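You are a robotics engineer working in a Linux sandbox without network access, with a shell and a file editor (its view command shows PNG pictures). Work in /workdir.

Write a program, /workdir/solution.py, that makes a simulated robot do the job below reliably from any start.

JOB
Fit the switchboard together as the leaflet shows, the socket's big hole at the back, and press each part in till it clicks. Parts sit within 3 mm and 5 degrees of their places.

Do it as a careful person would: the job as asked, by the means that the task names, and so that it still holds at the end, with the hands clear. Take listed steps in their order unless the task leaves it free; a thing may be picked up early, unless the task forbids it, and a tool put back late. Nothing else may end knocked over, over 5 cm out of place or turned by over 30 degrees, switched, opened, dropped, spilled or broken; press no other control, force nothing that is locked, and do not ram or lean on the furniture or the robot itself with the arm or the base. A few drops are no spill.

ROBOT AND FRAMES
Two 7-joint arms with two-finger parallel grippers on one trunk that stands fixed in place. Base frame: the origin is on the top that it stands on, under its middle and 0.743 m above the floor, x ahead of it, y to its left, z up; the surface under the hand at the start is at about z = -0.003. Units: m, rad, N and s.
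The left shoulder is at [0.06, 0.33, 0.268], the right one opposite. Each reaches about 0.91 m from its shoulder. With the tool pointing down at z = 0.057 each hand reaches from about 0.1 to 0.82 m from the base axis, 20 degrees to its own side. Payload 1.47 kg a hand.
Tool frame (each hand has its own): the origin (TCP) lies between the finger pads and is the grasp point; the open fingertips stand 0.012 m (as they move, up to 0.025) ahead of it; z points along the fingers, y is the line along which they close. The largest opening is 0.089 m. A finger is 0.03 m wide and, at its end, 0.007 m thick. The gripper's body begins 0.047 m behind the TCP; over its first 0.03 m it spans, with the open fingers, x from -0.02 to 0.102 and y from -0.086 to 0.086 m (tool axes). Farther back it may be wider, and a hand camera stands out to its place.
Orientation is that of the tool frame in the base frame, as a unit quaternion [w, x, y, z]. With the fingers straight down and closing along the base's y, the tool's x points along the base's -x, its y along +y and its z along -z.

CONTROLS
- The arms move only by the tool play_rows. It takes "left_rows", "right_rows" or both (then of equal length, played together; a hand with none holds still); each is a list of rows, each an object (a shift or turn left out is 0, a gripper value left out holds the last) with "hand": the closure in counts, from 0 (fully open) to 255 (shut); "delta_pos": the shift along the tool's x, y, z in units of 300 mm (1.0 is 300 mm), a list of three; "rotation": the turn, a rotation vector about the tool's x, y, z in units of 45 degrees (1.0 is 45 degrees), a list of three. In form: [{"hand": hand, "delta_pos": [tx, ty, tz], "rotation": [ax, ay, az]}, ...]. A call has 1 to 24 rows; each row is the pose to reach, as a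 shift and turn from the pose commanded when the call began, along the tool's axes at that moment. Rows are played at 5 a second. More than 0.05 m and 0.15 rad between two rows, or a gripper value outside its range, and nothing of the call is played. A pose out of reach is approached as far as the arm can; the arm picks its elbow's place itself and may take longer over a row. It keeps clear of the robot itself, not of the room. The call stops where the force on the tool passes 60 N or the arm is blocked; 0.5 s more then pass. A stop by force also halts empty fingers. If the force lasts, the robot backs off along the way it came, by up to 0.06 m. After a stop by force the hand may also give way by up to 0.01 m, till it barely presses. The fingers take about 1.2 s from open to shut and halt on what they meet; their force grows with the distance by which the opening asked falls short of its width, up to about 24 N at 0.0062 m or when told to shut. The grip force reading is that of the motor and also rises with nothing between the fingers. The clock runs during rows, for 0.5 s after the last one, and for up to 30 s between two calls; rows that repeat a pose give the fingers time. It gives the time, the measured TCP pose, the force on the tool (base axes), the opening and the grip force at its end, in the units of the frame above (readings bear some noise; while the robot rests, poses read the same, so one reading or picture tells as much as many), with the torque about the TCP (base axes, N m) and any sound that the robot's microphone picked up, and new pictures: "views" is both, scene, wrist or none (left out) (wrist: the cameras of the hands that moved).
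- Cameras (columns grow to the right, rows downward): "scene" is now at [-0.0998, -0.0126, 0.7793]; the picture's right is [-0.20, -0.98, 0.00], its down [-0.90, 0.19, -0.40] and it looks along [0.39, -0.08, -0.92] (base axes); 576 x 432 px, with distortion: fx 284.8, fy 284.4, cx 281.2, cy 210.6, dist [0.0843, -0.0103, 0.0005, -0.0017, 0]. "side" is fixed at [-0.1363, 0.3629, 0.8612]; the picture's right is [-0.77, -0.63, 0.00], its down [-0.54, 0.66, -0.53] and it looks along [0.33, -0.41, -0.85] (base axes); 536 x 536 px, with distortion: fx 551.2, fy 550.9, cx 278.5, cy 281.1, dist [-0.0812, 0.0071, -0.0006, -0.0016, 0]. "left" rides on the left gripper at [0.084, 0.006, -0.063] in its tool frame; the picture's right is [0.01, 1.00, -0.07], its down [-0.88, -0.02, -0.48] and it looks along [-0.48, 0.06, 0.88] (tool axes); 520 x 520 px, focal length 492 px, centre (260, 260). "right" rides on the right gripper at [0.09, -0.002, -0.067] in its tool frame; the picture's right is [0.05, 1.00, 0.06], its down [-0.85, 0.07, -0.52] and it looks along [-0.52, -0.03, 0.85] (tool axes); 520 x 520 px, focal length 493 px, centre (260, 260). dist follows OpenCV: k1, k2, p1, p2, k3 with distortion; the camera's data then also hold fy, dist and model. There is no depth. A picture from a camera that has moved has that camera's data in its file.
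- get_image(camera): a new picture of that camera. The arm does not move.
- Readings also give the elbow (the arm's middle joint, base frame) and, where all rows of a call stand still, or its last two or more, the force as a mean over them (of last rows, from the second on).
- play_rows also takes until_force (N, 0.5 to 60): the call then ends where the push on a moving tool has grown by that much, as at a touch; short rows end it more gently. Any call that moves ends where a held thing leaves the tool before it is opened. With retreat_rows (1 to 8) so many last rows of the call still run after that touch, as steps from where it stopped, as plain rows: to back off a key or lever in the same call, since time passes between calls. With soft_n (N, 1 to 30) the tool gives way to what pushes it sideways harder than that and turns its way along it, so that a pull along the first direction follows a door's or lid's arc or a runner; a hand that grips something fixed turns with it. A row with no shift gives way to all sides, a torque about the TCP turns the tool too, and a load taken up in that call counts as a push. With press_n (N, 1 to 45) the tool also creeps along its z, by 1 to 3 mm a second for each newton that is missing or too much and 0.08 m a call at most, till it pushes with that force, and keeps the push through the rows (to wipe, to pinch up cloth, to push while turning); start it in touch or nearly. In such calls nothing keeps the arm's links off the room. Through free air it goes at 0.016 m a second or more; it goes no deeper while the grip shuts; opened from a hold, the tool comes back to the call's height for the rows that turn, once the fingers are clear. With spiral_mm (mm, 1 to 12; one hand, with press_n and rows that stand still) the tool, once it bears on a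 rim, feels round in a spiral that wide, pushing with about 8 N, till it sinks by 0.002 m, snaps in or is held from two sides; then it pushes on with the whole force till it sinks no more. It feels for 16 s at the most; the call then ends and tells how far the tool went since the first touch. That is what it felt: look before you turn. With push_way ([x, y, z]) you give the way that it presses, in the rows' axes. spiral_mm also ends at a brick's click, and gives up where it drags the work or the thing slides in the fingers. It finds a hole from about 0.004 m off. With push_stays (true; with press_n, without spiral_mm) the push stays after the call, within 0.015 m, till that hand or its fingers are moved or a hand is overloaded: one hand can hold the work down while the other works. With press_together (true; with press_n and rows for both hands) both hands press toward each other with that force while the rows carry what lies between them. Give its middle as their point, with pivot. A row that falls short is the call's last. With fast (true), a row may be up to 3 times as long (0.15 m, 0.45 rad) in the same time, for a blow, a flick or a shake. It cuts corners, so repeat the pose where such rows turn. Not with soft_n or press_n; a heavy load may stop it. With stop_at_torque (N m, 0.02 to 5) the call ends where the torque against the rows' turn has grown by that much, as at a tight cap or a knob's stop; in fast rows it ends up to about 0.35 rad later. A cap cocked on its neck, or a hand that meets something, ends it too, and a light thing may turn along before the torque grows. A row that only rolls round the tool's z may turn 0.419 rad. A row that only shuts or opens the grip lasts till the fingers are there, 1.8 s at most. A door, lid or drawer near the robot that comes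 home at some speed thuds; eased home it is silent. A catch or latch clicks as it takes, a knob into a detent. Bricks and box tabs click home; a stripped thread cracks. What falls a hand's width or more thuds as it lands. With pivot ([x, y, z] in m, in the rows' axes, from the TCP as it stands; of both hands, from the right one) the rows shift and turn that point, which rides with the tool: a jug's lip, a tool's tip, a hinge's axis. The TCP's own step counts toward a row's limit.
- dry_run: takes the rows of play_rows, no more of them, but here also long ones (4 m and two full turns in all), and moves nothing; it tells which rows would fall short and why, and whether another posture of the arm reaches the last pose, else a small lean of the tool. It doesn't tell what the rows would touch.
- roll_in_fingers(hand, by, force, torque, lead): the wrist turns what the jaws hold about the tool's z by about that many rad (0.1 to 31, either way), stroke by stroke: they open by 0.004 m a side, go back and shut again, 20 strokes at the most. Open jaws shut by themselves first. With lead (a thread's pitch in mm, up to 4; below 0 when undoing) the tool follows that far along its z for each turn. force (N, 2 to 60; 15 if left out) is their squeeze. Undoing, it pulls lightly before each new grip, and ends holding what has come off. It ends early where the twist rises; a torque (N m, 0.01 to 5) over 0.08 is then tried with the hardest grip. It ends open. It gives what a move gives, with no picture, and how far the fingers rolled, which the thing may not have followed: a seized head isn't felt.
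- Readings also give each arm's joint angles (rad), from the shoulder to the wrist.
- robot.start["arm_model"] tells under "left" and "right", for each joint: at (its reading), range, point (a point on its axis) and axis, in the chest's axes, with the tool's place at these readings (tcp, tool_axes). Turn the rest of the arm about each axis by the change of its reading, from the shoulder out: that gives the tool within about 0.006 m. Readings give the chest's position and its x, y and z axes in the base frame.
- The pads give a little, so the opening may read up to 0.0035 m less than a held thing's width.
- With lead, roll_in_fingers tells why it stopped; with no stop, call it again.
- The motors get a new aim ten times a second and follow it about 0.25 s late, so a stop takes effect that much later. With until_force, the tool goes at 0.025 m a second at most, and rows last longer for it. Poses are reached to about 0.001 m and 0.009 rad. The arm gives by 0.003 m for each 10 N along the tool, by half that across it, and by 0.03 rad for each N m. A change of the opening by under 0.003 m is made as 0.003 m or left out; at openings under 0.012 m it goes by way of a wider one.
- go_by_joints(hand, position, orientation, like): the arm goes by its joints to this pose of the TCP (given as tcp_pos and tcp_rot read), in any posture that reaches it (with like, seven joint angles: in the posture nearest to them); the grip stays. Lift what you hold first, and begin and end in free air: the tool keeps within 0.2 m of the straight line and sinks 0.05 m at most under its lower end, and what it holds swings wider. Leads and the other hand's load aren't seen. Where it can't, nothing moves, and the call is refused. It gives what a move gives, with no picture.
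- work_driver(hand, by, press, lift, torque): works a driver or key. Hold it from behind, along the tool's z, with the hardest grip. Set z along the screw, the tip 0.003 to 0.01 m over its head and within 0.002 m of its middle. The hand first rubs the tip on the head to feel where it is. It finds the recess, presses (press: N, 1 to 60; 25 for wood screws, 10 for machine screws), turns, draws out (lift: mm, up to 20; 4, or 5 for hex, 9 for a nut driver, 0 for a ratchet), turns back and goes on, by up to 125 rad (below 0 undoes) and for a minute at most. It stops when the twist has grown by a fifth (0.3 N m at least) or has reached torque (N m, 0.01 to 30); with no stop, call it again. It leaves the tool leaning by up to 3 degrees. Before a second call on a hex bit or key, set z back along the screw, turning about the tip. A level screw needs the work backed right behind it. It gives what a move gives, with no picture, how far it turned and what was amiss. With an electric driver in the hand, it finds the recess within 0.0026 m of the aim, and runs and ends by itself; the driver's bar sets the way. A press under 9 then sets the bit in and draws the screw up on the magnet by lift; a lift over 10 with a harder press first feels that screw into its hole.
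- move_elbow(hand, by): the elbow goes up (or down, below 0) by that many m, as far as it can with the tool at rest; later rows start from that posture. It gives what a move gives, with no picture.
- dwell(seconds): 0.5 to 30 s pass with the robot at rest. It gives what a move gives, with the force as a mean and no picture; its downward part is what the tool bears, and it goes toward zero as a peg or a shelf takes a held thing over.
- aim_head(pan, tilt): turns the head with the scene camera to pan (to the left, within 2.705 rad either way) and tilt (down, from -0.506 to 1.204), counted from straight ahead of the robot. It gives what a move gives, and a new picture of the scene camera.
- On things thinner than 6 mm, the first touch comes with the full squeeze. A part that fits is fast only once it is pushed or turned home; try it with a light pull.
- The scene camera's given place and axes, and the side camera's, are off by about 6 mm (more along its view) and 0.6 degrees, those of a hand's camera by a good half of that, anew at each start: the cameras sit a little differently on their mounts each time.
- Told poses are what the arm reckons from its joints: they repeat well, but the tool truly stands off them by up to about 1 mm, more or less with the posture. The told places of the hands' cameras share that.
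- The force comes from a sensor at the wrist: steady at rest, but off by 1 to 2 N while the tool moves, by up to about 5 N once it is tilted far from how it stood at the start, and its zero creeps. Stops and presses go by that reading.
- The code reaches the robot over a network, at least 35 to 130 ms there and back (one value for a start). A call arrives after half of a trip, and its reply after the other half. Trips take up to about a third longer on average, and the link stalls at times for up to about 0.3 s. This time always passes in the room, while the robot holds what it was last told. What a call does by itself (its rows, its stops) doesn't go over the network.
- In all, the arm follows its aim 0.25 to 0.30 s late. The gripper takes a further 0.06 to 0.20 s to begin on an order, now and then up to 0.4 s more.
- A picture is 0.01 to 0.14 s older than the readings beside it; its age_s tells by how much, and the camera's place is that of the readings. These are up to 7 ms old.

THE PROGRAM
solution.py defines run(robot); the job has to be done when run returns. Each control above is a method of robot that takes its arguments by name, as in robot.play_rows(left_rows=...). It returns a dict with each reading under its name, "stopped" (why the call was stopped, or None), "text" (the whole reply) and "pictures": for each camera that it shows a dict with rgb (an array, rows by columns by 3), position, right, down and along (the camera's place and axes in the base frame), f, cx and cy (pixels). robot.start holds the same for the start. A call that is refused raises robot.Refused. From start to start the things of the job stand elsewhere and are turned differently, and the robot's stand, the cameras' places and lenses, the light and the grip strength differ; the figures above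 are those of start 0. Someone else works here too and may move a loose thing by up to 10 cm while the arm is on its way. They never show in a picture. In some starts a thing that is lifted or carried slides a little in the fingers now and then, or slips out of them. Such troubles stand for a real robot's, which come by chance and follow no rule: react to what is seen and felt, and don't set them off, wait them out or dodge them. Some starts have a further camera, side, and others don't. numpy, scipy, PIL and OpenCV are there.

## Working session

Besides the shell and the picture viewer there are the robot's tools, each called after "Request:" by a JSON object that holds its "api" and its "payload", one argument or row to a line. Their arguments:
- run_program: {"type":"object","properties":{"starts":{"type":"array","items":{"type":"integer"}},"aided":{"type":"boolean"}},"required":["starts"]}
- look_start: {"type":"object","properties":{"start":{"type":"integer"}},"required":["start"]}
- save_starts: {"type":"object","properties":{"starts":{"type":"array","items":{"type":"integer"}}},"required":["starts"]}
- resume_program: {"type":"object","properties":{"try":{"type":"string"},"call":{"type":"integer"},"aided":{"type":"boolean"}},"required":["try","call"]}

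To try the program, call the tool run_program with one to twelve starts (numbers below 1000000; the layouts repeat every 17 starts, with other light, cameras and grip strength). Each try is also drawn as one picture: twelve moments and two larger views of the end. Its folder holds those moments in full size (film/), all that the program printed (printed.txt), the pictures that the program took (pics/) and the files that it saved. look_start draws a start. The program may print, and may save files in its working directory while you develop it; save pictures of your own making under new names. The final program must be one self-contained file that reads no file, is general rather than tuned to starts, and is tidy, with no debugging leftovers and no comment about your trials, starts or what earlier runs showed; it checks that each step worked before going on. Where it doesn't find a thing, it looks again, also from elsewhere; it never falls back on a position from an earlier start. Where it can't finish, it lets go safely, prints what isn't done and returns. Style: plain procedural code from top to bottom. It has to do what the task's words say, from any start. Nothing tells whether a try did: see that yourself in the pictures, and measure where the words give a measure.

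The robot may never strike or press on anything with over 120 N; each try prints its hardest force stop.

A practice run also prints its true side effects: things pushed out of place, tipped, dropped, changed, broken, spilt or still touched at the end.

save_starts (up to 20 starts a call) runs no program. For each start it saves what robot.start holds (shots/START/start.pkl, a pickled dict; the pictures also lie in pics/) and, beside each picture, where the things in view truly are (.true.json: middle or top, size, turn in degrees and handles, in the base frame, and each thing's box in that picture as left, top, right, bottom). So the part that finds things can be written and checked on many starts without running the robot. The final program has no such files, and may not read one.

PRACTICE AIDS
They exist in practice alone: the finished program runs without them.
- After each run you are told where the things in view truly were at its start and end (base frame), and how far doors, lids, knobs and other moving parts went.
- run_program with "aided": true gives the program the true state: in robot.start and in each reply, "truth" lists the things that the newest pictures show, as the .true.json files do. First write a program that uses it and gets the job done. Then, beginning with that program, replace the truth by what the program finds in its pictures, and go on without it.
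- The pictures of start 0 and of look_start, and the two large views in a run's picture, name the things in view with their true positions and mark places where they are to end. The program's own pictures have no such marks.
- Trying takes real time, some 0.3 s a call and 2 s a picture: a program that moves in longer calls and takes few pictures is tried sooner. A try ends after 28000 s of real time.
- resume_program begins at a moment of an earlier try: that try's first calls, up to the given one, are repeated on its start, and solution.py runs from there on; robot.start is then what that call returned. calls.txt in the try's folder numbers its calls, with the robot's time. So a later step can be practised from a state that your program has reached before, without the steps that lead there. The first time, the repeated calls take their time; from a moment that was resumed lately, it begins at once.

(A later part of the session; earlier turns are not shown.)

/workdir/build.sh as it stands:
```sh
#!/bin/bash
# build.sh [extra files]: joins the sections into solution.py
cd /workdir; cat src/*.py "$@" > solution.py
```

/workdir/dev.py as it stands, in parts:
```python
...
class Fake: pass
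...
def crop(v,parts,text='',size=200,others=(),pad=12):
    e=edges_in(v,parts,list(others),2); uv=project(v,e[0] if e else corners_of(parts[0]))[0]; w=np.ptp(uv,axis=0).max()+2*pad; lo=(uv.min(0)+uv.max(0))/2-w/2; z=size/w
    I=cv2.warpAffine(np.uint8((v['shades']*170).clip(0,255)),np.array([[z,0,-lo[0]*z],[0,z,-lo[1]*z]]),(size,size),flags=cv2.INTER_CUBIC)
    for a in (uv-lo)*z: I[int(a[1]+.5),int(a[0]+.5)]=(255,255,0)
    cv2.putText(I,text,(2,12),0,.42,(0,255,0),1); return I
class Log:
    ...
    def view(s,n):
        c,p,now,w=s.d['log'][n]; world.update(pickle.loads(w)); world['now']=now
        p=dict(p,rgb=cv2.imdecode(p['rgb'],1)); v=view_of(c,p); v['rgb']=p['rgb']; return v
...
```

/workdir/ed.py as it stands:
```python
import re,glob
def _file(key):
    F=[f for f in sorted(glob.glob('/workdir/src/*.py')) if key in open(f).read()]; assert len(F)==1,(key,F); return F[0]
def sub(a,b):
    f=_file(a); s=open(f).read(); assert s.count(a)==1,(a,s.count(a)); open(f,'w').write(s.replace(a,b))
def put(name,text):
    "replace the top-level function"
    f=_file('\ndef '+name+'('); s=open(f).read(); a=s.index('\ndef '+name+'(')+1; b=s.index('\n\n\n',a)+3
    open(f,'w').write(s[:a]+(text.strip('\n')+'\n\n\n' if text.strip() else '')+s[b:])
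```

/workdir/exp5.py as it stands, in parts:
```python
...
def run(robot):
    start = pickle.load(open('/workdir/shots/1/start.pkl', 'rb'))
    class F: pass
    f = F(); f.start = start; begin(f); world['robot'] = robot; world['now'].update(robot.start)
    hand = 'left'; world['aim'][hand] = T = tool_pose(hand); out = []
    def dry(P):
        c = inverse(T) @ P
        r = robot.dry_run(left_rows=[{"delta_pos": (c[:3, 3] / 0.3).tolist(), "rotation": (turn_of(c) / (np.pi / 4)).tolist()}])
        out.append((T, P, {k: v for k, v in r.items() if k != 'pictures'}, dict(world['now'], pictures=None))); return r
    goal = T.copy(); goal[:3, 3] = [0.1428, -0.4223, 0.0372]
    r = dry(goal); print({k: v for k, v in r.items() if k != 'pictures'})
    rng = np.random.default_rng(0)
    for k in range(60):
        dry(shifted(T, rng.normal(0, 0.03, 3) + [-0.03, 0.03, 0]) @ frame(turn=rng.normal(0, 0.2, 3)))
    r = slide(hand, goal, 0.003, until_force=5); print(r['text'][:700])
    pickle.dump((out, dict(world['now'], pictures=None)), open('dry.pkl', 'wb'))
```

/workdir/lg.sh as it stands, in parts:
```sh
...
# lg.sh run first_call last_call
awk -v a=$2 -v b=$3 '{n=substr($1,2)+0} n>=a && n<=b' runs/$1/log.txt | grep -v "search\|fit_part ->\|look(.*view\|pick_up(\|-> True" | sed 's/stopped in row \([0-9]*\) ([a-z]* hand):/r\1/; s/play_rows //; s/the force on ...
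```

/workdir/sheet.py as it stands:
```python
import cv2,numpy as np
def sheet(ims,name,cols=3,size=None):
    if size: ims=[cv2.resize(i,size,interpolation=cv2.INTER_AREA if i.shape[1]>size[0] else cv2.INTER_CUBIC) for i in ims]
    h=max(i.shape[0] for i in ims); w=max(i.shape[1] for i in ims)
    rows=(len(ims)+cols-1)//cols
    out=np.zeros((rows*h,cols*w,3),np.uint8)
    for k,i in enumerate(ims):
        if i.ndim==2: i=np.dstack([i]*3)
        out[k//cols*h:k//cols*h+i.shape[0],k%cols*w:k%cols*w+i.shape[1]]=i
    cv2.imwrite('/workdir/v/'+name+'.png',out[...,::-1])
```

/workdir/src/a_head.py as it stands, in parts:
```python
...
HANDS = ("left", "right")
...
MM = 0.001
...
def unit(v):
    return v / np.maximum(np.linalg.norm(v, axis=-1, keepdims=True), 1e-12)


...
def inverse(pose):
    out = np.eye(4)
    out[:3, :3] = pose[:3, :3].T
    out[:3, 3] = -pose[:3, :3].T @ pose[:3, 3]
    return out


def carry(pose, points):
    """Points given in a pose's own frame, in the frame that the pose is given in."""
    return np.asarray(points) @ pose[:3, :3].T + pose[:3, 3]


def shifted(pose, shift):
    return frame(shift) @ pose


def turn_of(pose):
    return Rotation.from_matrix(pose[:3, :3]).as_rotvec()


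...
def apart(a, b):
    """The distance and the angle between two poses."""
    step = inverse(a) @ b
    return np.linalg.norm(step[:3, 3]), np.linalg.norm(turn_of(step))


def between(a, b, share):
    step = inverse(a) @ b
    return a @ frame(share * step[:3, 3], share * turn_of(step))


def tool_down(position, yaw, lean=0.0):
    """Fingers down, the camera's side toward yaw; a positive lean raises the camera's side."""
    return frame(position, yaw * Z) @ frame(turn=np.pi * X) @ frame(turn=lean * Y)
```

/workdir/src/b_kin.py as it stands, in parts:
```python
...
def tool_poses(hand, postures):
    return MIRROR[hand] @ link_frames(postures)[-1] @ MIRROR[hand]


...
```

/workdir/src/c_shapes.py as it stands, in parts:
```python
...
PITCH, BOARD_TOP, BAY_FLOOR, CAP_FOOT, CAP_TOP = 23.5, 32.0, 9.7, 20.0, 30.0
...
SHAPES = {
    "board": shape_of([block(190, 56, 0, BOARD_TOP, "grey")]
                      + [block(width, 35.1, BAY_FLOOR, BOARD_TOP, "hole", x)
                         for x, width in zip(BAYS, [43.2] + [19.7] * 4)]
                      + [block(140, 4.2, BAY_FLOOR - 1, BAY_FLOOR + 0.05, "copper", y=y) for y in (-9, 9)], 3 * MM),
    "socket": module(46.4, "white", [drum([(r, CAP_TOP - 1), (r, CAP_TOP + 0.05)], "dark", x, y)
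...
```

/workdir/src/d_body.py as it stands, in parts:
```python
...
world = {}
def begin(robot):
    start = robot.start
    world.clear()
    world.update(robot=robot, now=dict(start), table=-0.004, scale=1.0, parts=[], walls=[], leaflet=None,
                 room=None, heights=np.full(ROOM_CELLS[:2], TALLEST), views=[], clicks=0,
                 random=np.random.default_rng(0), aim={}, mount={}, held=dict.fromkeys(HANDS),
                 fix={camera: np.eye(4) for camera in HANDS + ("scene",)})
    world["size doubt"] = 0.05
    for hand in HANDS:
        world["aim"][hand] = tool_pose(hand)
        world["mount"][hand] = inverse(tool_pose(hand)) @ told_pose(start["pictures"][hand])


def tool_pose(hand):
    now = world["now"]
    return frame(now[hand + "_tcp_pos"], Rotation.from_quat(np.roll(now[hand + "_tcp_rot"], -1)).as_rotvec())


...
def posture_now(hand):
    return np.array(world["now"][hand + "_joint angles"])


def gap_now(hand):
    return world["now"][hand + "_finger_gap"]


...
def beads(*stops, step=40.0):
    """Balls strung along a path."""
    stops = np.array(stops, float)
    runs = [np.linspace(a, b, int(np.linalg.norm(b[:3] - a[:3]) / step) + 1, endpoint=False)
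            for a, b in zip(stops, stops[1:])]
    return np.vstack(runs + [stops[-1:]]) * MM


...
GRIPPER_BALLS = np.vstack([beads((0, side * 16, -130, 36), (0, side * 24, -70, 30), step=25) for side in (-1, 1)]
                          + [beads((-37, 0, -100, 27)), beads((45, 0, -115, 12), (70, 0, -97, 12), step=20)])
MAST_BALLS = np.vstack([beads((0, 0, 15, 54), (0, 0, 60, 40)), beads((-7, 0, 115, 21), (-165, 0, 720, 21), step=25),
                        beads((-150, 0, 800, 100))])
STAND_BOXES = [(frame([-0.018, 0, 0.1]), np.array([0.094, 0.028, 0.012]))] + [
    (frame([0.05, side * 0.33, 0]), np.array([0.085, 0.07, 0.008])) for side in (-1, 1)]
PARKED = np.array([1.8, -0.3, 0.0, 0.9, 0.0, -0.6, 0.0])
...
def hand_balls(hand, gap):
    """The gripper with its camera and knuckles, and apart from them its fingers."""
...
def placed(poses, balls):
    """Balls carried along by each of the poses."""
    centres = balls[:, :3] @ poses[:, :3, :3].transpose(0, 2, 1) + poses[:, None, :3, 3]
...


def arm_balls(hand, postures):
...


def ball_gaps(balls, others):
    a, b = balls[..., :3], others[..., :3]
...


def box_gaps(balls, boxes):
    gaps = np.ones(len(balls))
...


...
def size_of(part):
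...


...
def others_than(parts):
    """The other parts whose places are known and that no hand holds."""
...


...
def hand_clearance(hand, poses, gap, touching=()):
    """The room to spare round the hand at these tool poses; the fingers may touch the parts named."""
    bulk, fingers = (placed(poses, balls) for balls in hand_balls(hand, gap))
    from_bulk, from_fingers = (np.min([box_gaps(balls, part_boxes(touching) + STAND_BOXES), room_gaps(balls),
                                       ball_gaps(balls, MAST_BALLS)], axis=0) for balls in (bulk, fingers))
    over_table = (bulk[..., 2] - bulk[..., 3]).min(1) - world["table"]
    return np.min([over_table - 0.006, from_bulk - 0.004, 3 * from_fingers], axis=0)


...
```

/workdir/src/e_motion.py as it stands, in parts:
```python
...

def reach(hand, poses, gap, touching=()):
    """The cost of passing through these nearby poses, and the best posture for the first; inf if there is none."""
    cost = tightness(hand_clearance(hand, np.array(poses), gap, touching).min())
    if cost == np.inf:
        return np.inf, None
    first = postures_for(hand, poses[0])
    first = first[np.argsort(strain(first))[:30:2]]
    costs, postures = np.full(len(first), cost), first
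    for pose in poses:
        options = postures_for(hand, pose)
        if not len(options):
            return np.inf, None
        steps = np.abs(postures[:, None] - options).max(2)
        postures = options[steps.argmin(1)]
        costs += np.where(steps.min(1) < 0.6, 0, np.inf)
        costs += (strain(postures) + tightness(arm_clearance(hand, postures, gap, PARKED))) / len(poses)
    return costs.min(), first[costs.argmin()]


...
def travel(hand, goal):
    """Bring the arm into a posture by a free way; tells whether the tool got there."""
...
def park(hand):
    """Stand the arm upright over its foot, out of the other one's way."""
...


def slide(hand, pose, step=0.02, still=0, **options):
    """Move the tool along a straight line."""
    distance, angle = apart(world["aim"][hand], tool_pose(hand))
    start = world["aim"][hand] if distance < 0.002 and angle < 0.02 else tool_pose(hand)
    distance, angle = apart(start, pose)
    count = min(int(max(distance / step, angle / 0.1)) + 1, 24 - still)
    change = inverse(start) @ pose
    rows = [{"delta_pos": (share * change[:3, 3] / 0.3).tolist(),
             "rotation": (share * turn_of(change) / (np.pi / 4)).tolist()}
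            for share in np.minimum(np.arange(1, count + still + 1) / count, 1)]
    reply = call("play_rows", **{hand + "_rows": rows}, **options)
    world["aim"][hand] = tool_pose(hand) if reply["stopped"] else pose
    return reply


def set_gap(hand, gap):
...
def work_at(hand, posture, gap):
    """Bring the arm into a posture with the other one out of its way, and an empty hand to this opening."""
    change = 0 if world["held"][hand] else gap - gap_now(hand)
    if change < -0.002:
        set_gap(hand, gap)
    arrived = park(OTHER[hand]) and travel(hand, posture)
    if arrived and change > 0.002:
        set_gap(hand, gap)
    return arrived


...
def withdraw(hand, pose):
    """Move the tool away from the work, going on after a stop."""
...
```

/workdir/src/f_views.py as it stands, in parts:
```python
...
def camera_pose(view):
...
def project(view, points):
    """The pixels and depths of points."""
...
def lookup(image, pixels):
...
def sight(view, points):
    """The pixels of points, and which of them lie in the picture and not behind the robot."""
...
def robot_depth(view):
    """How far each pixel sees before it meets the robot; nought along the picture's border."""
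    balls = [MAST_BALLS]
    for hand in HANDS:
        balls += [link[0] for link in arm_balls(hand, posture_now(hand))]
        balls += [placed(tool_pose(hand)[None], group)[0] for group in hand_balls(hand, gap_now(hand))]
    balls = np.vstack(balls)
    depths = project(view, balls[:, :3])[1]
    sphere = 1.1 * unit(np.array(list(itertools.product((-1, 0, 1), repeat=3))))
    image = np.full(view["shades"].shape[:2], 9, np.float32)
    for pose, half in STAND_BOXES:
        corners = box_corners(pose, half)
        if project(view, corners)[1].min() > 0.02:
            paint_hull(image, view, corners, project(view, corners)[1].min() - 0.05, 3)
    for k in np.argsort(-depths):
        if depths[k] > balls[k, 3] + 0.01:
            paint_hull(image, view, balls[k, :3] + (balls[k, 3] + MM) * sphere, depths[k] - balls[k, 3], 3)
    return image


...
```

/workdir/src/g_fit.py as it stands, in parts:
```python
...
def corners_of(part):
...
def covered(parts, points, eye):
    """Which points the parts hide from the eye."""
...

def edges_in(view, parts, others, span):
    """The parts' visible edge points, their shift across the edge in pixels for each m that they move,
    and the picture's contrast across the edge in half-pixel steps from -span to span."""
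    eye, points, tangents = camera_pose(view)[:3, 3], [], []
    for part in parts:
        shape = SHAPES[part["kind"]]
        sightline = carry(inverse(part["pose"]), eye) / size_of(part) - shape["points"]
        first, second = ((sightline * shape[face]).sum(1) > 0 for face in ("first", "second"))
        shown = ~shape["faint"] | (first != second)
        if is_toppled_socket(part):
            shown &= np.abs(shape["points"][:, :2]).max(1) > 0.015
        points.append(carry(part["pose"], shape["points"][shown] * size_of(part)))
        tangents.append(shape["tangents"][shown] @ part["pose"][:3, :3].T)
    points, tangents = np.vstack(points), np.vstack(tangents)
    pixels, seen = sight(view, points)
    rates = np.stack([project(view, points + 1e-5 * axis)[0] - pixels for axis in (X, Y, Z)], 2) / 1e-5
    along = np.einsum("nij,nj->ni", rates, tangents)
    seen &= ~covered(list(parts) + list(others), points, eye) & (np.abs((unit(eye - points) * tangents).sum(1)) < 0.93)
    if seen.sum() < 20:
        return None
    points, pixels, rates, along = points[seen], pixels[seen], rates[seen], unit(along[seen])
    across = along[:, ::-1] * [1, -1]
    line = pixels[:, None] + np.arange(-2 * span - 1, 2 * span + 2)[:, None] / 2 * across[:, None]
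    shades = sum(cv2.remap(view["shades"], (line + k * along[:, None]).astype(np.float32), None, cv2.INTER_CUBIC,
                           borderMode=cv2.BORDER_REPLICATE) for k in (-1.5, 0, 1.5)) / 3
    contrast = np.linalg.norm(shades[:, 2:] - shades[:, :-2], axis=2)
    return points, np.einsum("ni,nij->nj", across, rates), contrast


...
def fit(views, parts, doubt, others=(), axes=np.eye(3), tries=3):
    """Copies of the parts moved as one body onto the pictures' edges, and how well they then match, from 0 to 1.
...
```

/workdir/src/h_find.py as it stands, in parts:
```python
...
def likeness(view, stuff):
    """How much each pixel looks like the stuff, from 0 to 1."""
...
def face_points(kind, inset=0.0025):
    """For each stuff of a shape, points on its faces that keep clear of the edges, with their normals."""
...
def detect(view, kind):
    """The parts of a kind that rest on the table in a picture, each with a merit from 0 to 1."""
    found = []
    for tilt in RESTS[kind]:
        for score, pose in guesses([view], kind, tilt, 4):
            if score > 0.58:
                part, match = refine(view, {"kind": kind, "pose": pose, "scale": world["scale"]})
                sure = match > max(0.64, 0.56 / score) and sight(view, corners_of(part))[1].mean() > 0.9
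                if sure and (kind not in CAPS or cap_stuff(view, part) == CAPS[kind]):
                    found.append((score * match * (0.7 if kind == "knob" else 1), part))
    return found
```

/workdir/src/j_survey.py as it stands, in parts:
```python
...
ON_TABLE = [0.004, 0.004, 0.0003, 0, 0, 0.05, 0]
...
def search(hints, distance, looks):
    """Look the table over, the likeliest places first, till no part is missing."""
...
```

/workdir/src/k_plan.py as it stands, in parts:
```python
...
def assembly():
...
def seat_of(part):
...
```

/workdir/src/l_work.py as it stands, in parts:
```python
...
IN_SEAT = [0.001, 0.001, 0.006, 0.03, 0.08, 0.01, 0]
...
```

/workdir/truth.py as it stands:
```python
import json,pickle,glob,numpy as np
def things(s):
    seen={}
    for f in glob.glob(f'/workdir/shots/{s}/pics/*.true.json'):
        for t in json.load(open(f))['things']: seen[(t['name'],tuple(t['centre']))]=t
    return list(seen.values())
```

```bash
cd /workdir && cat > t15.py <<'E'
from dev import *
import re
r=Fake(); r.start=pickle.load(open('shots/1/start.pkl','rb')); begin(r)
out,end=pickle.load(open('runs/015_start1/dry.pkl','rb'))
world['now']=end; hand='left'
def gaps(P,q=None):
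    bulk,fing=(placed(P[None],b) for b in hand_balls(hand,0.0608))
    oth=arm_balls('right',posture_now('right'))
    d=[ball_gaps(bulk[:,k:k+1],oth[0][0])[0] for k in range(bulk.shape[1])]; k=np.argmin(d)
    s='bulk-l0 %.0f (ball %s at z %.0f) bulk-l1 %.0f fing-l0 %.0f bulk-plate %.0f fing-plate %.0f'%(d[k]*1000,(hand_balls(hand,.0608)[0][k]*1000).round(),bulk[0,k,2]*1000,ball_gaps(bulk,oth[1][0])[0]*1000,ball_gaps(fing,oth[0][0])[0]*1000,box_gaps(bulk,STAND_BOXES)[0]*1000,box_gaps(fing,STAND_BOXES)[0]*1000)
    if q is not None:
        L=arm_balls(hand,q); s+=' links-other %s links-mast %s'%([round(ball_gaps(l,np.concatenate(oth,1)[0])[0]*1000) for l in L],[round(ball_gaps(l,MAST_BALLS)[0]*1000) for l in L])
    return s
print('end',gaps(tool_pose(hand),posture_now(hand)))
n=0
for T,P,rep,now in out:
    m=re.search(r"row 1: (.*?); short by ([\d.]+) m and ([\d.]+) rad",rep['text'])
    if m and n<22:
        n+=1; share=1-float(m[2])/apart(T,P)[0]; print(m[1][-10:],'%.2f'%share,gaps(between(T,P,share)))
E
python t15.py
```

```text
end bulk-l0 32 (ball [  0.  50. -35.  12.] at z 82) bulk-l1 111 fing-l0 32 bulk-plate 54 fing-plate 23 links-other [548, 394, 279, 154, 141, 94] links-mast [232, 139, 114, 172, 235, 338]
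bot's body 0.49 bulk-l0 32 (ball [  0.  50. -35.  12.] at z 82) bulk-l1 111 fing-l0 31 bulk-plate 55 fing-plate 23
bot's body 0.06 bulk-l0 34 (ball [  0.  59. -45.  12.] at z 109) bulk-l1 104 fing-l0 30 bulk-plate 75 fing-plate 43
bot's body 0.09 bulk-l0 37 (ball [  0.  50. -35.  12.] at z 100) bulk-l1 107 fing-l0 29 bulk-plate 73 fing-plate 40
bot's body 0.03 bulk-l0 33 (ball [  0.  59. -45.  12.] at z 108) bulk-l1 105 fing-l0 29 bulk-plate 73 fing-plate 41
bot's body 0.05 bulk-l0 34 (ball [  0.  59. -45.  12.] at z 108) bulk-l1 104 fing-l0 30 bulk-plate 73 fing-plate 41
bot's body 0.10 bulk-l0 36 (ball [  0.  59. -45.  12.] at z 107) bulk-l1 106 fing-l0 30 bulk-plate 72 fing-plate 40
bot's body 0.05 bulk-l0 33 (ball [  0.  59. -45.  12.] at z 108) bulk-l1 104 fing-l0 29 bulk-plate 73 fing-plate 41
bot's body 0.05 bulk-l0 33 (ball [  0.  59. -45.  12.] at z 108) bulk-l1 102 fing-l0 29 bulk-plate 74 fing-plate 42
bot's body 0.09 bulk-l0 38 (ball [  0.  50. -35.  12.] at z 100) bulk-l1 105 fing-l0 30 bulk-plate 74 fing-plate 42
bot's body 0.08 bulk-l0 38 (ball [  0.  50. -35.  12.] at z 102) bulk-l1 106 fing-l0 30 bulk-plate 76 fing-plate 43
bot's body 0.03 bulk-l0 33 (ball [  0.  59. -45.  12.] at z 109) bulk-l1 104 fing-l0 30 bulk-plate 74 fing-plate 42
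bot's body 0.10 bulk-l0 32 (ball [  0.  59. -45.  12.] at z 114) bulk-l1 104 fing-l0 29 bulk-plate 79 fing-plate 47
bot's body 0.08 bulk-l0 38 (ball [  0.  50. -35.  12.] at z 103) bulk-l1 107 fing-l0 30 bulk-plate 77 fing-plate 44
 stretched 0.16 bulk-l0 38 (ball [  0.  50. -35.  12.] at z 110) bulk-l1 103 fing-l0 32 bulk-plate 84 fing-plate 51
bot's body 0.03 bulk-l0 34 (ball [  0.  59. -45.  12.] at z 109) bulk-l1 106 fing-l0 30 bulk-plate 74 fing-plate 42
bot's body 0.03 bulk-l0 33 (ball [  0.  59. -45.  12.] at z 108) bulk-l1 103 fing-l0 29 bulk-plate 74 fing-plate 42
bot's body 0.04 bulk-l0 35 (ball [  0.  59. -45.  12.] at z 108) bulk-l1 105 fing-l0 29 bulk-plate 73 fing-plate 41
bot's body 0.10 bulk-l0 36 (ball [  0.  59. -45.  12.] at z 104) bulk-l1 107 fing-l0 29 bulk-plate 70 fing-plate 38
bot's body 0.13 bulk-l0 33 (ball [  0.  59. -45.  12.] at z 113) bulk-l1 102 fing-l0 29 bulk-plate 78 fing-plate 46
bot's body 0.03 bulk-l0 33 (ball [  0.  59. -45.  12.] at z 108) bulk-l1 104 fing-l0 29 bulk-plate 73 fing-plate 41
bot's body 0.25 bulk-l0 34 (ball [  0.  50. -35.  12.] at z 107) bulk-l1 97 fing-l0 30 bulk-plate 81 fing-plate 50
bot's body 0.07 bulk-l0 35 (ball [  0.  59. -45.  12.] at z 110) bulk-l1 107 fing-l0 29 bulk-plate 75 fing-plate 43
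```

```bash
cd /workdir && cat > exp6.py <<'E'


import pickle
def run(robot):
    begin(robot); out = []; rng = np.random.default_rng(int(abs(tool_pose('left')[0, 3]) * 1e4))
    for h in HANDS: withdraw(h, shifted(tool_pose(h), max(0.38 - tool_pose(h)[2, 3], 0) * Z))
    hand = 'right'; park('left')
    for gap in (0.0888, 0.04):
        set_gap(hand, gap)
        for yaw0 in (0, 1.6, 3.14, -1.6):
            c, q = reach(hand, [tool_down([0.4, -0.05, 0.38], yaw0)], gap)
            if c == np.inf or not travel(hand, q): continue
            T = tool_pose(hand)
            for k in range(50):
                which = rng.integers(5)
                cen = np.array([[0.06, -0.33], [0.06, 0.33], [0, 0], [0.05, 0], [0.03, 0]][which]); z = rng.uniform(0.02, 0.07)
                b = [rng.uniform(-1, 1.2), rng.uniform(-1.2, 0.2), rng.uniform(-0.9, 0.9)][min(which, 2)]
                d = np.array([np.cos(b), np.sin(b), 0]); yaw = yaw0 + rng.uniform(-0.8, 0.8); lean = rng.uniform(-0.5, 1.0)
                Ps = [tool_down([0.38, -0.05, 0.15], yaw, lean), tool_down(np.r_[cen, z] + 0.27 * d, yaw, lean), tool_down(np.r_[cen, z], yaw, lean)]
                rows = [{"delta_pos": (c[:3, 3] / 0.3).tolist(), "rotation": (turn_of(c) / (np.pi / 4)).tolist()} for c in [inverse(T) @ P for P in Ps]]
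                try: out.append((which, gap_now(hand), Ps, robot.dry_run(right_rows=rows)['text']))
                except robot.Refused as e: print(e)
    pickle.dump((out, world['mount'], dict(world['now'], pictures=None)), open('dry.pkl', 'wb'))
E
./build.sh exp6.py
```

```text
(no output)
```

Request:
{"api": "run_program", "payload": {
  "starts": [5]
}}

```text
start 5: the program ran to its end; ended at 68 s after 414 calls; force stops 0; side effects: none; picture: runs/016_start5/film.png
truly, at the start (base frame, m): switchboard back middle [0.286, -0.099, 0.007], turned -156.0 degrees; socket module middle [0.218, 0.153, 0.006], turned -157.0 degrees; switch module middle [0.099, 0.165, 0.002], turned -77.0 degrees; switch module middle [0.418, -0.025, 0.002], turned 73.0 degrees; pilot light module middle [0.437, -0.096, 0.002], turned -95.0 degrees; dimmer module middle [0.253, 0.065, 0.003], turned -99.0 degrees; cover plate middle [0.295, -0.253, -0.004], turned 10.0 degrees; dimmer knob middle [0.299, -0.326, -0.001], turned -151.0 degrees; switchboard leaflet middle [0.57, 0.032, 0.121], turned -87.0 degrees; black ledger middle [0.389, -0.432, 0.017], turned -72.0 degrees
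truly, at the end (base frame, m): switchboard back middle [0.286, -0.099, 0.007], turned -156.0 degrees; socket module middle [0.218, 0.153, 0.006], turned -157.0 degrees; switch module middle [0.099, 0.165, 0.002], turned -77.0 degrees; switch module middle [0.418, -0.025, 0.002], turned 73.0 degrees; pilot light module middle [0.437, -0.096, 0.002], turned -95.0 degrees; dimmer module middle [0.253, 0.065, 0.003], turned -99.0 degrees; cover plate middle [0.295, -0.253, -0.004], turned 10.0 degrees; dimmer knob middle [0.299, -0.326, -0.001], turned -151.0 degrees; switchboard leaflet middle [0.57, 0.032, 0.121], turned -87.0 degrees
```

```bash
cd /workdir && cat > t16.py <<'E'
from dev import *
import re
r=Fake(); r.start=pickle.load(open('shots/5/start.pkl','rb')); begin(r)
out,mount,end=pickle.load(open('runs/016_start5/dry.pkl','rb'))
world['now']=end; hand='right'; D=[]
for which,gap,Ps,text in out:
    ms=re.findall(r"row (\d): ([^;]*); short by ([\d.]+) m and ([\d.]+) rad",text)
    if len(ms)==1 and ms[0][0]=='3':
        P=between(Ps[1],Ps[2],1-float(ms[0][2])/0.27); D.append((which,gap,P,ms[0][1]))
if __name__=='__main__':
    from collections import Counter
    print(len(out),Counter((d[0],d[3]) for d in D))
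    for w in range(5):
        rows=[]
        for which,gap,P,why_ in D:
            if which!=w or 'meet' not in why_: continue
            bulk,fing=(placed(P[None],b) for b in hand_balls(hand,gap))
            O=[arm_balls('right',PARKED)[0][0],arm_balls('left',PARKED)[0][0]][w] if w<2 else MAST_BALLS
            allb=np.concatenate([bulk,fing],1); loc=np.vstack(hand_balls(hand,gap))
            d=np.array([[ball_gaps(allb[:,k:k+1],O)[0],box_gaps(allb[:,k:k+1],STAND_BOXES)[0]] for k in range(allb.shape[1])])
            k=d.argmin(0); rows.append((round(d.min()*1000),'g%.0f'%(gap*1000),'ball',round(d[k[0],0]*1000),(loc[k[0]]*1000).round().astype(int).tolist(),'z',round(allb[0,k[0],2]*1000),'box',round(d[k[1],1]*1000),(loc[k[1],2]*1000).round()))
        rows.sort(); print('==',w,len(rows),[r[0] for r in rows])
        for r in rows[:4]+rows[len(rows)//2:][:2]: print(*r)
E
python t16.py
```

```text
400 Counter({(np.int64(4), "the arm would meet the robot's body"): 79, (np.int64(3), "the arm would meet the robot's body"): 70, (np.int64(2), "the arm would meet the robot's body"): 66, (np.int64(1), "the arm would meet the robot's body"): 50, (np.int64(0), "the arm would meet the robot's body"): 46, (np.int64(0), 'joint 4 at its end (1 is at the shoulder)'): 25, (np.int64(1), 'the arm would meet the other arm'): 12, (np.int64(0), 'joint 2, 4 at its end (1 is at the shoulder)'): 2, (np.int64(0), 'joint 4, 7 at its end (1 is at the shoulder)'): 2, (np.int64(4), 'joint 5, 7 at its end (1 is at the shoulder)'): 1})
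== 0 46 [4, 8, 9, 10, 12, 14, 15, 15, 16, 17, 18, 19, 20, 22, 22, 23, 24, 24, 25, 26, 26, 26, 27, 30, 30, 32, 32, 33, 33, 34, 36, 37, 38, 40, 47, 59, 60, 62, 66, 71, 76, 85, 87, 89, 89, 109]
4 g89 ball 31 [9, 51, -2, 7] z 39 box 4 8.0
8 g40 ball 30 [-9, -27, 10, 7] z 33 box 8 21.0
9 g40 ball 30 [-37, 0, -100, 27] z 139 box 9 21.0
10 g40 ball 37 [12, 23, 21, 4] z 32 box 10 21.0
30 g40 ball 30 [92, -5, -75, 20] z 174 box 36 21.0
30 g40 ball 45 [0, -61, -47, 11] z 65 box 30 10.0
== 1 62 [1, 5, 7, 12, 13, 13, 14, 14, 15, 15, 16, 16, 16, 16, 16, 17, 17, 18, 18, 18, 19, 19, 19, 19, 20, 20, 20, 20, 21, 22, 22, 22, 22, 23, 23, 23, 24, 24, 25, 26, 27, 27, 28, 28, 29, 30, 31, 31, 32, 32, 32, 33, 33, 33, 34, 34, 36, 37, 39, 48, 64, 89]
1 g89 ball 30 [-9, 51, -2, 7] z 28 box 1 8.0
5 g89 ball 28 [12, -48, 8, 4] z 29 box 5 8.0
7 g40 ball 29 [9, -27, 10, 7] z 24 box 7 10.0
12 g89 ball 19 [0, -78, -66, 11] z 98 box 12 8.0
22 g40 ball 22 [92, -5, -75, 20] z 112 box 75 21.0
22 g89 ball 22 [0, -78, -66, 11] z 119 box 39 8.0
== 2 66 [-36, -29, -28, -28, -28, -27, -27, -27, -25, -24, -21, -21, -20, -20, -19, -19, -18, -18, -17, -16, -16, -14, -13, -13, -13, -13, -12, -12, -12, -12, -12, -12, -11, -8, -7, -7, -7, -7, -6, -6, -6, -5, -2, -2, -2, -2, -2, -2, -1, -1, 0, 0, 0, 1, 1, 1, 4, 4, 6, 8, 8, 8, 10, 10, 13, 22]
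-36 g89 ball 2 [0, -19, -110, 34] z 100 box -36 -130.0
-29 g40 ball 4 [-37, 0, -100, 27] z 105 box -29 -90.0
-28 g40 ball 13 [-37, 0, -100, 27] z 80 box -28 -110.0
-28 g89 ball 0 [0, -16, -130, 36] z 142 box -28 -90.0
-8 g89 ball 1 [12, -48, 8, 4] z 73 box -8 -28.0
-7 g40 ball 39 [0, 16, -130, 36] z 100 box -7 -130.0
== 3 70 [-34, -32, -30, -30, -30, -29, -27, -27, -27, -26, -26, -26, -25, -25, -25, -25, -22, -22, -21, -21, -20, -20, -20, -20, -20, -19, -18, -17, -17, -17, -17, -16, -15, -13, -13, -13, -12, -12, -12, -11, -11, -11, -10, -9, -9, -8, -8, -8, -8, -8, -4, -4, -3, -2, -1, 0, 1, 2, 3, 4, 5, 6, 6, 6, 6, 8, 8, 8, 8, 11]
-34 g89 ball 3 [-37, 0, -100, 27] z 74 box -34 -110.0
-32 g40 ball -4 [0, 61, -47, 11] z 67 box -32 -90.0
-30 g40 ball 5 [0, -61, -47, 11] z 93 box -30 -70.0
-30 g89 ball 4 [9, -51, -2, 7] z 36 box -30 -70.0
-13 g89 ball 1 [0, 78, -66, 11] z 129 box -13 -34.0
-12 g40 ball -4 [92, -5, -75, 20] z 82 box -12 -90.0
== 4 79 [-32, -30, -30, -30, -30, -30, -30, -30, -30, -29, -29, -28, -28, -27, -27, -27, -27, -27, -26, -26, -26, -26, -26, -25, -25, -24, -23, -22, -22, -20, -20, -20, -20, -18, -18, -18, -17, -17, -17, -16, -16, -15, -14, -14, -13, -13, -13, -13, -13, -12, -12, -12, -12, -12, -11, -11, -11, -11, -10, -9, -8, -7, -5, -3, -3, -3, -2, -1, -1, 0, 1, 4, 4, 5, 7, 9, 10, 24, 57]
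-32 g40 ball 6 [0, -19, -110, 34] z 107 box -32 -90.0
-30 g40 ball 0 [0, 61, -47, 11] z 84 box -30 -70.0
-30 g40 ball 1 [9, -27, 10, 7] z 23 box -30 -70.0
-30 g40 ball 2 [-37, 0, -100, 27] z 97 box -30 -90.0
-16 g40 ball -1 [-9, -27, 10, 7] z 25 box -16 -70.0
-16 g89 ball -2 [92, -5, -75, 20] z 86 box -16 -75.0
```

```bash
cd /workdir && cat > t17.py <<'E'
from t16 import *
for w in (0,1):
    R=[]
    for which,gap,P,why_ in D:
        if which!=w or 'body' not in why_: continue
        bulk,fing=(placed(P[None],b) for b in hand_balls(hand,gap))
        O=arm_balls(['right','left'][w],PARKED)[0][0][:-1]
        g=placed(P[None],GRIPPER_BALLS); n=len(GRIPPER_BALLS)
        wr=placed(P[None],np.array([[0,0,-.169,.042],[0,0,-.207,.042],[0,0,-.247,.05]]))
        R.append([round(ball_gaps(b,O)[0]*1000) for b in (fing,bulk[:,n+1:],bulk[:,n:n+1],g,wr)])
    R=np.array(R)
    for k,name in enumerate(('finger','knuckle','camera','body','wrist')):
        m=(R-[30,21,22,22,22]).argmin(1)==k; print(w,name,sorted(R[m,k].tolist()))
R=[]
for which,gap,P,why_ in D:
    if which<2 or 'body' not in why_: continue
    bulk,fing=(placed(P[None],b) for b in hand_balls(hand,gap)); O=MAST_BALLS
    g=placed(P[None],GRIPPER_BALLS); n=len(GRIPPER_BALLS)
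    wr=placed(P[None],np.array([[0,0,-.169,.042],[0,0,-.207,.042],[0,0,-.247,.05]]))
    R.append([round(ball_gaps(b,O)[0]*1000) for b in (fing,bulk[:,n+1:],bulk[:,n:n+1],g,wr)])
R=np.array(R)
for k,name in enumerate(('finger','knuckle','camera','body','wrist')):
    m=R.argmin(1)==k; print('mast',name,np.percentile(R[m,k],[0,10,50,75,90,100]) if m.any() else '',m.sum())
E
python t17.py
```

```text
0 finger [30, 31, 32, 32, 33, 34, 35, 35, 36, 36, 36, 36, 36, 37, 41, 42]
0 knuckle [15, 18, 20, 24, 26, 33, 33, 37, 41, 45, 51, 73]
0 camera [12, 15, 19, 26, 38, 76]
0 body [16, 30, 34, 71, 80]
0 wrist [17, 18, 28, 40, 75, 83, 104]
1 finger [17, 28, 29, 30, 33, 36, 37, 37, 39, 39, 42, 59]
1 knuckle [14, 16, 16, 19, 20, 21, 22, 22, 22, 23, 23, 24, 24, 28, 29, 29, 33, 33, 34, 34, 36, 41, 48]
1 camera [14, 16, 16, 16, 18, 18, 18, 19, 22, 27, 28]
1 body [13, 15, 20, 33]
1 wrist []
mast finger [ -9.  -1.   5.   8.  10. 193.] 104
mast knuckle [-7. -4.  2.  5.  6. 64.] 42
mast camera [-10.   -8.   -1.    1.5   5.    8. ] 31
mast body [-4.  -1.8  2.   3.   6.8  8. ] 13
mast wrist [-12.  -10.   -6.   -4.    0.4  10. ] 25
```

```bash
cd /workdir && cp -r src src_bak1 && python - <<'E'
from ed import *
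# --- body: keep off the arms' columns as the robot itself does
sub('''STAND_BOXES = [''','''COLUMN_BALLS = np.vstack([beads((60, side * 330, 38, 50), (60, side * 330, 258, 52)) for side in (-1, 1)])
STAND_BOXES = [''')
sub('''    return np.min([over_table - 0.006, from_bulk - 0.004, 3 * from_fingers], axis=0)''',
'''    return np.min([over_table - 0.006, from_bulk - 0.004, 3 * from_fingers,
                   ball_gaps(bulk, COLUMN_BALLS) - 0.02, ball_gaps(fingers, COLUMN_BALLS) - 0.031], axis=0)''')
sub("views=[], clicks=0,","views=[], clicks=0, barred=[],")
sub('''    if cost == np.inf:
        return np.inf, None
    first''','''    if cost == np.inf or any(is_barred(hand, pose) for pose in poses):
        return np.inf, None
    first''')
sub('''def reach(hand''','''def is_barred(hand, pose):
    """Whether the robot has declined to go to a pose like this one."""
    return any(one == hand and np.less(apart(pose, other), (0.012, 0.15)).all() for one, other in world["barred"])


def reach(hand''')
sub('''    world["aim"][hand] = tool_pose(hand) if reply["stopped"] else pose
''','''    world["aim"][hand] = tool_pose(hand) if reply["stopped"] else pose
    if "out of reach" in reply["text"] and apart(tool_pose(hand), pose)[0] > 0.004:
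        world["barred"].append((hand, pose))
''')
sub('''    if arrived and change > 0.002:
        set_gap(hand, gap)''','''    if not arrived:
        world["barred"].append((hand, tool_poses(hand, posture)[0]))
    elif change > 0.002:
        set_gap(hand, gap)''')
# --- views
sub("project(view, corners)[1].min() - 0.05, 3)","project(view, corners)[1].mean() + 0.04, 3)")
sub("and sight(view, corners_of(part))[1].mean() > 0.9","and sight(view, corners_of(part))[1].mean() > 0.85")
sub('''            shown &= np.abs(shape["points"][:, :2]).max(1) > 0.015
''','''            shown &= np.abs(shape["points"][:, :2]).max(1) > 0.015
        if part["kind"] == "board":
            shown &= ~in_gloom(shape["points"] / MM)
''')
sub('''def edges_in(view''','''def in_gloom(points):
    """Which of the board's edge points lie dark on dark, in the corners of its bays."""
    x, y, z = np.abs(points).T
    return (x < 90) & (y < 25) & (z < BOARD_TOP - 0.1) & (np.abs(z - BAY_FLOOR - 0.05) > 0.01)


def edges_in(view''')
E
cat > t18.py <<'E'
from dev import *
from collections import defaultdict
def looks(view, part):
    stuff = SHAPES[part["kind"]]["solids"][0]["stuff"]
    pairs = face_points(part["kind"])[stuff]
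    points, eye = carry(part["pose"], pairs[:, 0] * size_of(part)), camera_pose(view)[:3, 3]
    pixels, seen = sight(view, points)
    seen &= ~covered([part]+others_than([part]), points, eye) & ((unit(eye - points) @ part["pose"][:3, :3] * pairs[:, 1]).sum(1) > 0.3)
    return lookup(likeness(view,stuff),pixels[seen]).mean() if seen.any() else -1
B=[];C=defaultdict(list);N=defaultdict(list)
for run in ('010_start4','012_start5','012_start7','012_start3','012_start8','012_start0'):
    l=Log(run); done=set()
    for n,P,m in l.d['tracks']:
        if P[0]['kind']=='board' and n not in done and (len(done)<8 or run[-1] in '45'):
            done.add(n); v=l.view(n); held=[h['part'] for h in world['held'].values() if h]
            for p,q in zip(assembly(),P): p['pose']=q['pose']
            m2=fit([v],assembly(),ON_TABLE,others_than(assembly())+held)[1]
            bad=max(fit([v],[dict(p,pose=shifted(p['pose'],d)) for p in assembly()],ON_TABLE,held)[1] for d in (world['board']['pose'][:3,1]*.025,world['board']['pose'][:3,1]*-.04))
            B.append((m,m2,bad))
            todo=[p for p in world['parts'][1:] if not p.get('fitted')][0]
            if held:
                e=dict(todo,pose=seat_of(todo)); (e,),me=fit([v],[e],IN_SEAT,assembly()+held,world['board']['pose'][:3,:3]); N[e['kind']].append((round(me,2),round(float(looks(v,e)),2)))
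            for n2,P2,m3 in l.d['tracks']:
                if n2==n and P2[0]['kind']==todo['kind'] and not held:
                    todo['pose']=P2[0]['pose']; C[todo['kind']].append((round(m3,2),round(float(looks(v,todo)),2)))
B=np.array(B); print(np.percentile(B,[0,10,50,90,100],axis=0))
f=lambda L:' '.join('%.2f/%.2f'%x for x in L)
for k in C: print(k,'there',f(C[k]),'\n   empty',f(N[k][:14]))
E
OMP_NUM_THREADS=1 python t18.py
```

```text
[[0.5224 0.3527 0.1239]
 [0.6496 0.598  0.1483]
 [0.7932 0.792  0.2206]
 [0.8536 0.8761 0.2842]
 [0.8955 0.9036 0.4808]]
socket there 0.94/0.89 0.94/0.84 0.94/0.86 0.95/0.86 0.83/0.81 0.85/0.76 0.91/0.77 0.93/0.62 0.95/0.97 0.94/0.96 
   empty 0.31/0.23 0.31/0.25 0.30/0.20 0.57/0.14 0.56/0.11 0.32/0.13 0.38/0.25
switch there 0.81/0.64 0.92/0.80 0.85/0.61 0.94/0.80 0.76/0.40 0.82/0.12 0.83/0.00 0.84/0.00 0.66/0.72 0.81/0.67 0.67/0.72 
   empty 0.46/0.66 0.40/0.25 0.40/0.67 0.38/0.26 0.46/0.01 0.92/0.98 0.00/0.86 0.97/0.98 0.00/0.81 0.77/0.13 0.45/0.12 0.44/0.16 0.00/0.83 0.00/0.83
pilot light there 0.78/1.00 0.84/1.00 0.74/1.00 0.63/1.00 
   empty 0.48/0.00 0.45/0.00 0.44/0.00
dimmer there 0.87/1.00 0.94/1.00 0.81/1.00 0.72/1.00 
   empty 0.42/0.08 0.40/0.02 0.55/0.00
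cover there 0.92/1.00 0.92/1.00 0.87/0.99 0.90/0.98 
   empty 0.47/0.01 0.78/0.01 0.76/0.00
knob there 0.78/0.90 0.73/0.87 0.76/0.09 0.77/0.08 
   empty 0.26/0.01 0.19/0.03 0.24/0.00
```

```bash
cd /workdir && cat > t19.py <<'E'
from dev import *
ims=[]
for run in ('010_start4','012_start5','012_start7','012_start3','012_start8','012_start0'):
    l=Log(run); done=set()
    for n,P,m in l.d['tracks']:
        if P[0]['kind']=='board' and n not in done and (len(done)<8 or run[-1] in '45'):
            done.add(n); v=l.view(n); held=[h['part'] for h in world['held'].values() if h]
            for p,q in zip(assembly(),P): p['pose']=q['pose']
            S,m2=fit([v],assembly(),ON_TABLE,others_than(assembly())+held)
            if m2<0.62: print(run,n,'%.2f %.2f'%(m,m2),len(assembly()),len(P)); ims.append(crop(v,S,'%s %d %.2f'%(run[-2:],n,m2),330,held+others_than(assembly())))
sheet(ims[:8],'a',4)
E
OMP_NUM_THREADS=1 python t19.py
```

```text
010_start4 25 0.65 0.61 1 1
010_start4 32 0.81 0.59 2 2
010_start4 33 0.77 0.57 2 2
010_start4 43 0.81 0.54 3 3
010_start4 44 0.77 0.48 3 3
010_start4 54 0.78 0.43 4 4
010_start4 55 0.74 0.39 4 4
010_start4 65 0.73 0.34 5 5
010_start4 66 0.75 0.38 5 5
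012_start3 15 0.52 0.59 1 1
```

View /workdir/v/a.png

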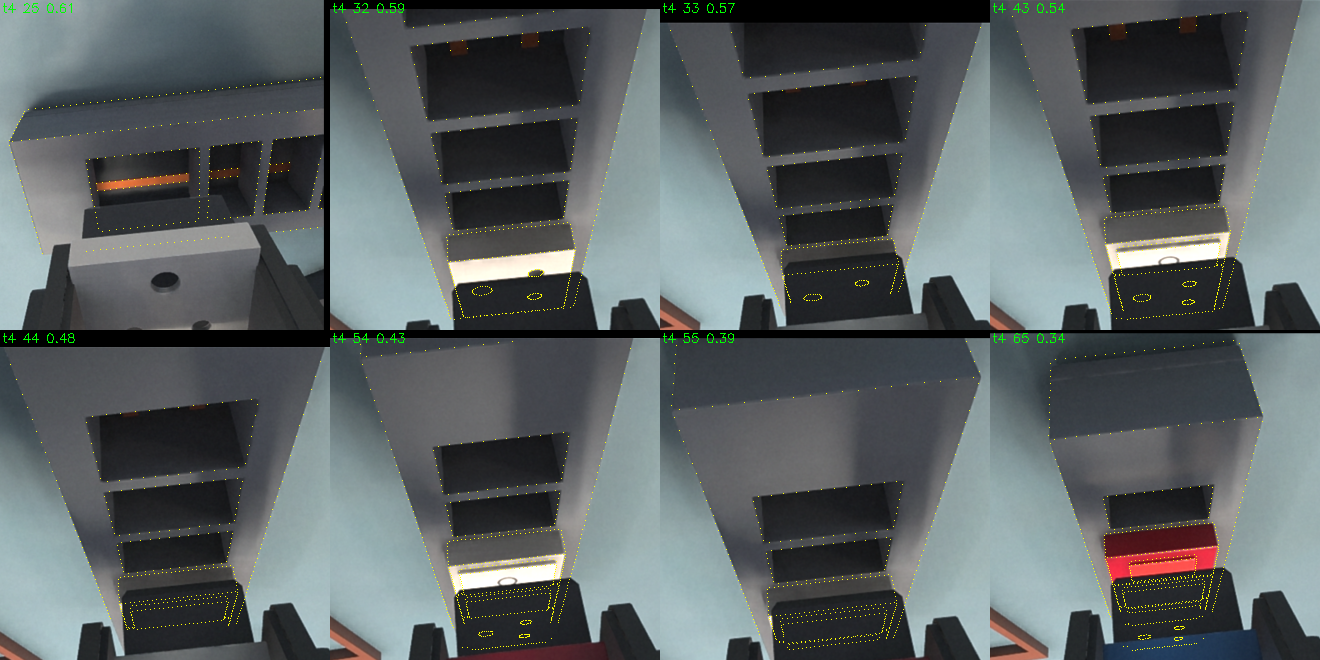

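```bash
cd /workdir && grep -n "barred\|in_gloom\|COLUMN_BALLS" src/*.py | cut -c1-140
```

```text
src/d_body.py:10:                 room=None, heights=np.full(ROOM_CELLS[:2], TALLEST), views=[], clicks=0, barred=[],
src/d_body.py:62:COLUMN_BALLS = np.vstack([beads((60, side * 330, 38, 50), (60, side * 330, 258, 52)) for side in (-1, 1)])
src/d_body.py:156:                   ball_gaps(bulk, COLUMN_BALLS) - 0.02, ball_gaps(fingers, COLUMN_BALLS) - 0.031], axis=0)
src/e_motion.py:31:def is_barred(hand, pose):
src/e_motion.py:33:    return any(one == hand and np.less(apart(pose, other), (0.012, 0.15)).all() for one, other in world["barred"])
src/e_motion.py:39:    if cost == np.inf or any(is_barred(hand, pose) for pose in poses):
src/e_motion.py:165:        world["barred"].append((hand, pose))
src/e_motion.py:181:        world["barred"].append((hand, tool_poses(hand, posture)[0]))
src/g_fit.py:27:def in_gloom(points):
src/g_fit.py:45:            shown &= ~in_gloom(shape["points"] / MM)
```

```bash
cd /workdir && for s in 0 1 2; do grep -n "! " runs/012_start$s/log.txt | grep -v "until_force\|press_n" | sed 's/  */ /g' | cut -c1-200 | head -4; done; grep -h "until_force': [25][05]" runs/012_start5/log.txt runs/010_start4/log.txt runs/012_start[0178]/log.txt | sed 's/  */ /g; s/play_rows//; s/stopped in row//; s/until_force/uf/' | cut -c1-190
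```

```text
101:[142 301] ! play_rows {} stopped in row 4 (left hand): the held thing left [0.2456, -0.2698, 0.0799] [0.1, -0.2, 0.5] 0.0168 
119:[164 337] ! go_by_joints {} stopped (right hand): the held thing left the tool [0.4069, -0.3147, 0.0797] [0.0, 2.9, 0.9] 0.0281 
[105 240] !  {'uf': 25}  11 (right hand): the force on the t snap [0.3292, -0.0807, 0.058] [-0.3, -0.2, 2.2] 0.0096 ool changed by as much as was asked; the commanded pose now lies on the ro
[161 341] !  {'uf': 25} snap [0.2917, -0.0996, 0.0593] [-3.4, 5.8, 23.3] 0.0124 
[242 492] !  {'uf': 25}  11 (right hand): the force on the t snap [0.2685, -0.1007, 0.0598] [-1.1, -1.3, 4.4] 0.0156 ool changed by as much as was asked; the commanded pose now lies on the r
[296 585] !  {'uf': 25} snap [0.2483, -0.1126, 0.059] [-0.4, 5.1, 22.7] 0.016 
[333 645] !  {'uf': 25} snap [0.2261, -0.1213, 0.0578] [-1.8, 4.0, 25.6] 0.016 
[369 705] !  {'uf': 25}  11 (right hand): the force on the t snap [0.2843, -0.0915, 0.0555] [-0.2, -0.7, 0.7] 0.0444 ool changed by as much as was asked; the commanded pose now lies on the r
[400 758] !  {'uf': 25}  11 (right hand): the force on the t [0.2325, -0.1127, 0.073] [-0.7, -0.2, 2.5] 0.0 ool changed by as much as was asked; the commanded pose now lies on the row's li
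[401 763] !  {'uf': 50}  22 (right hand): the force on the t snap [0.2323, -0.1118, 0.0717] [-1.5, -2.8, 6.1] 0.0 ool changed by as much as was asked; the commanded pose now lies on the row'
[75 162] !  {'uf': 50}  22 (left hand): the force on the to snap [0.1879, -0.1452, 0.0665] [-0.8, 1.6, 3.3] 0.0131 ol passed its limit at 61 N (the readings are from after the stop); the com
[305 624] !  {'uf': 25}  11 (right hand): the force on the t [0.2917, -0.1635, 0.0632] [-0.8, 0.1, 1.9] 0.0155 ool changed by as much as was asked; the commanded pose now lies on the row's l
[306 628] !  {'uf': 50}  20 (right hand): the force on the t snap [0.2936, -0.1627, 0.0621] [-3.0, -1.5, 6.8] 0.0161 ool passed its limit at 60 N (the readings are from after the stop); the 
[136 322] !  {'uf': 25} snap [0.2066, 0.0818, 0.0667] [-3.6, -3.9, 20.0] 0.0167 
[195 433] !  {'uf': 25} snap [0.2151, 0.0362, 0.0688] [0.2, -9.7, 21.1] 0.0167 
[249 525] !  {'uf': 25} snap [0.2201, 0.0117, 0.0686] [-0.9, -9.7, 22.0] 0.0163 
[101 237] !  {'uf': 25}  11 (left hand): the force on the to snap [0.1626, 0.0143, 0.0604] [0.1, 0.9, 2.8] 0.0156 ol changed by as much as was asked; the commanded pose now lies on the row's
```

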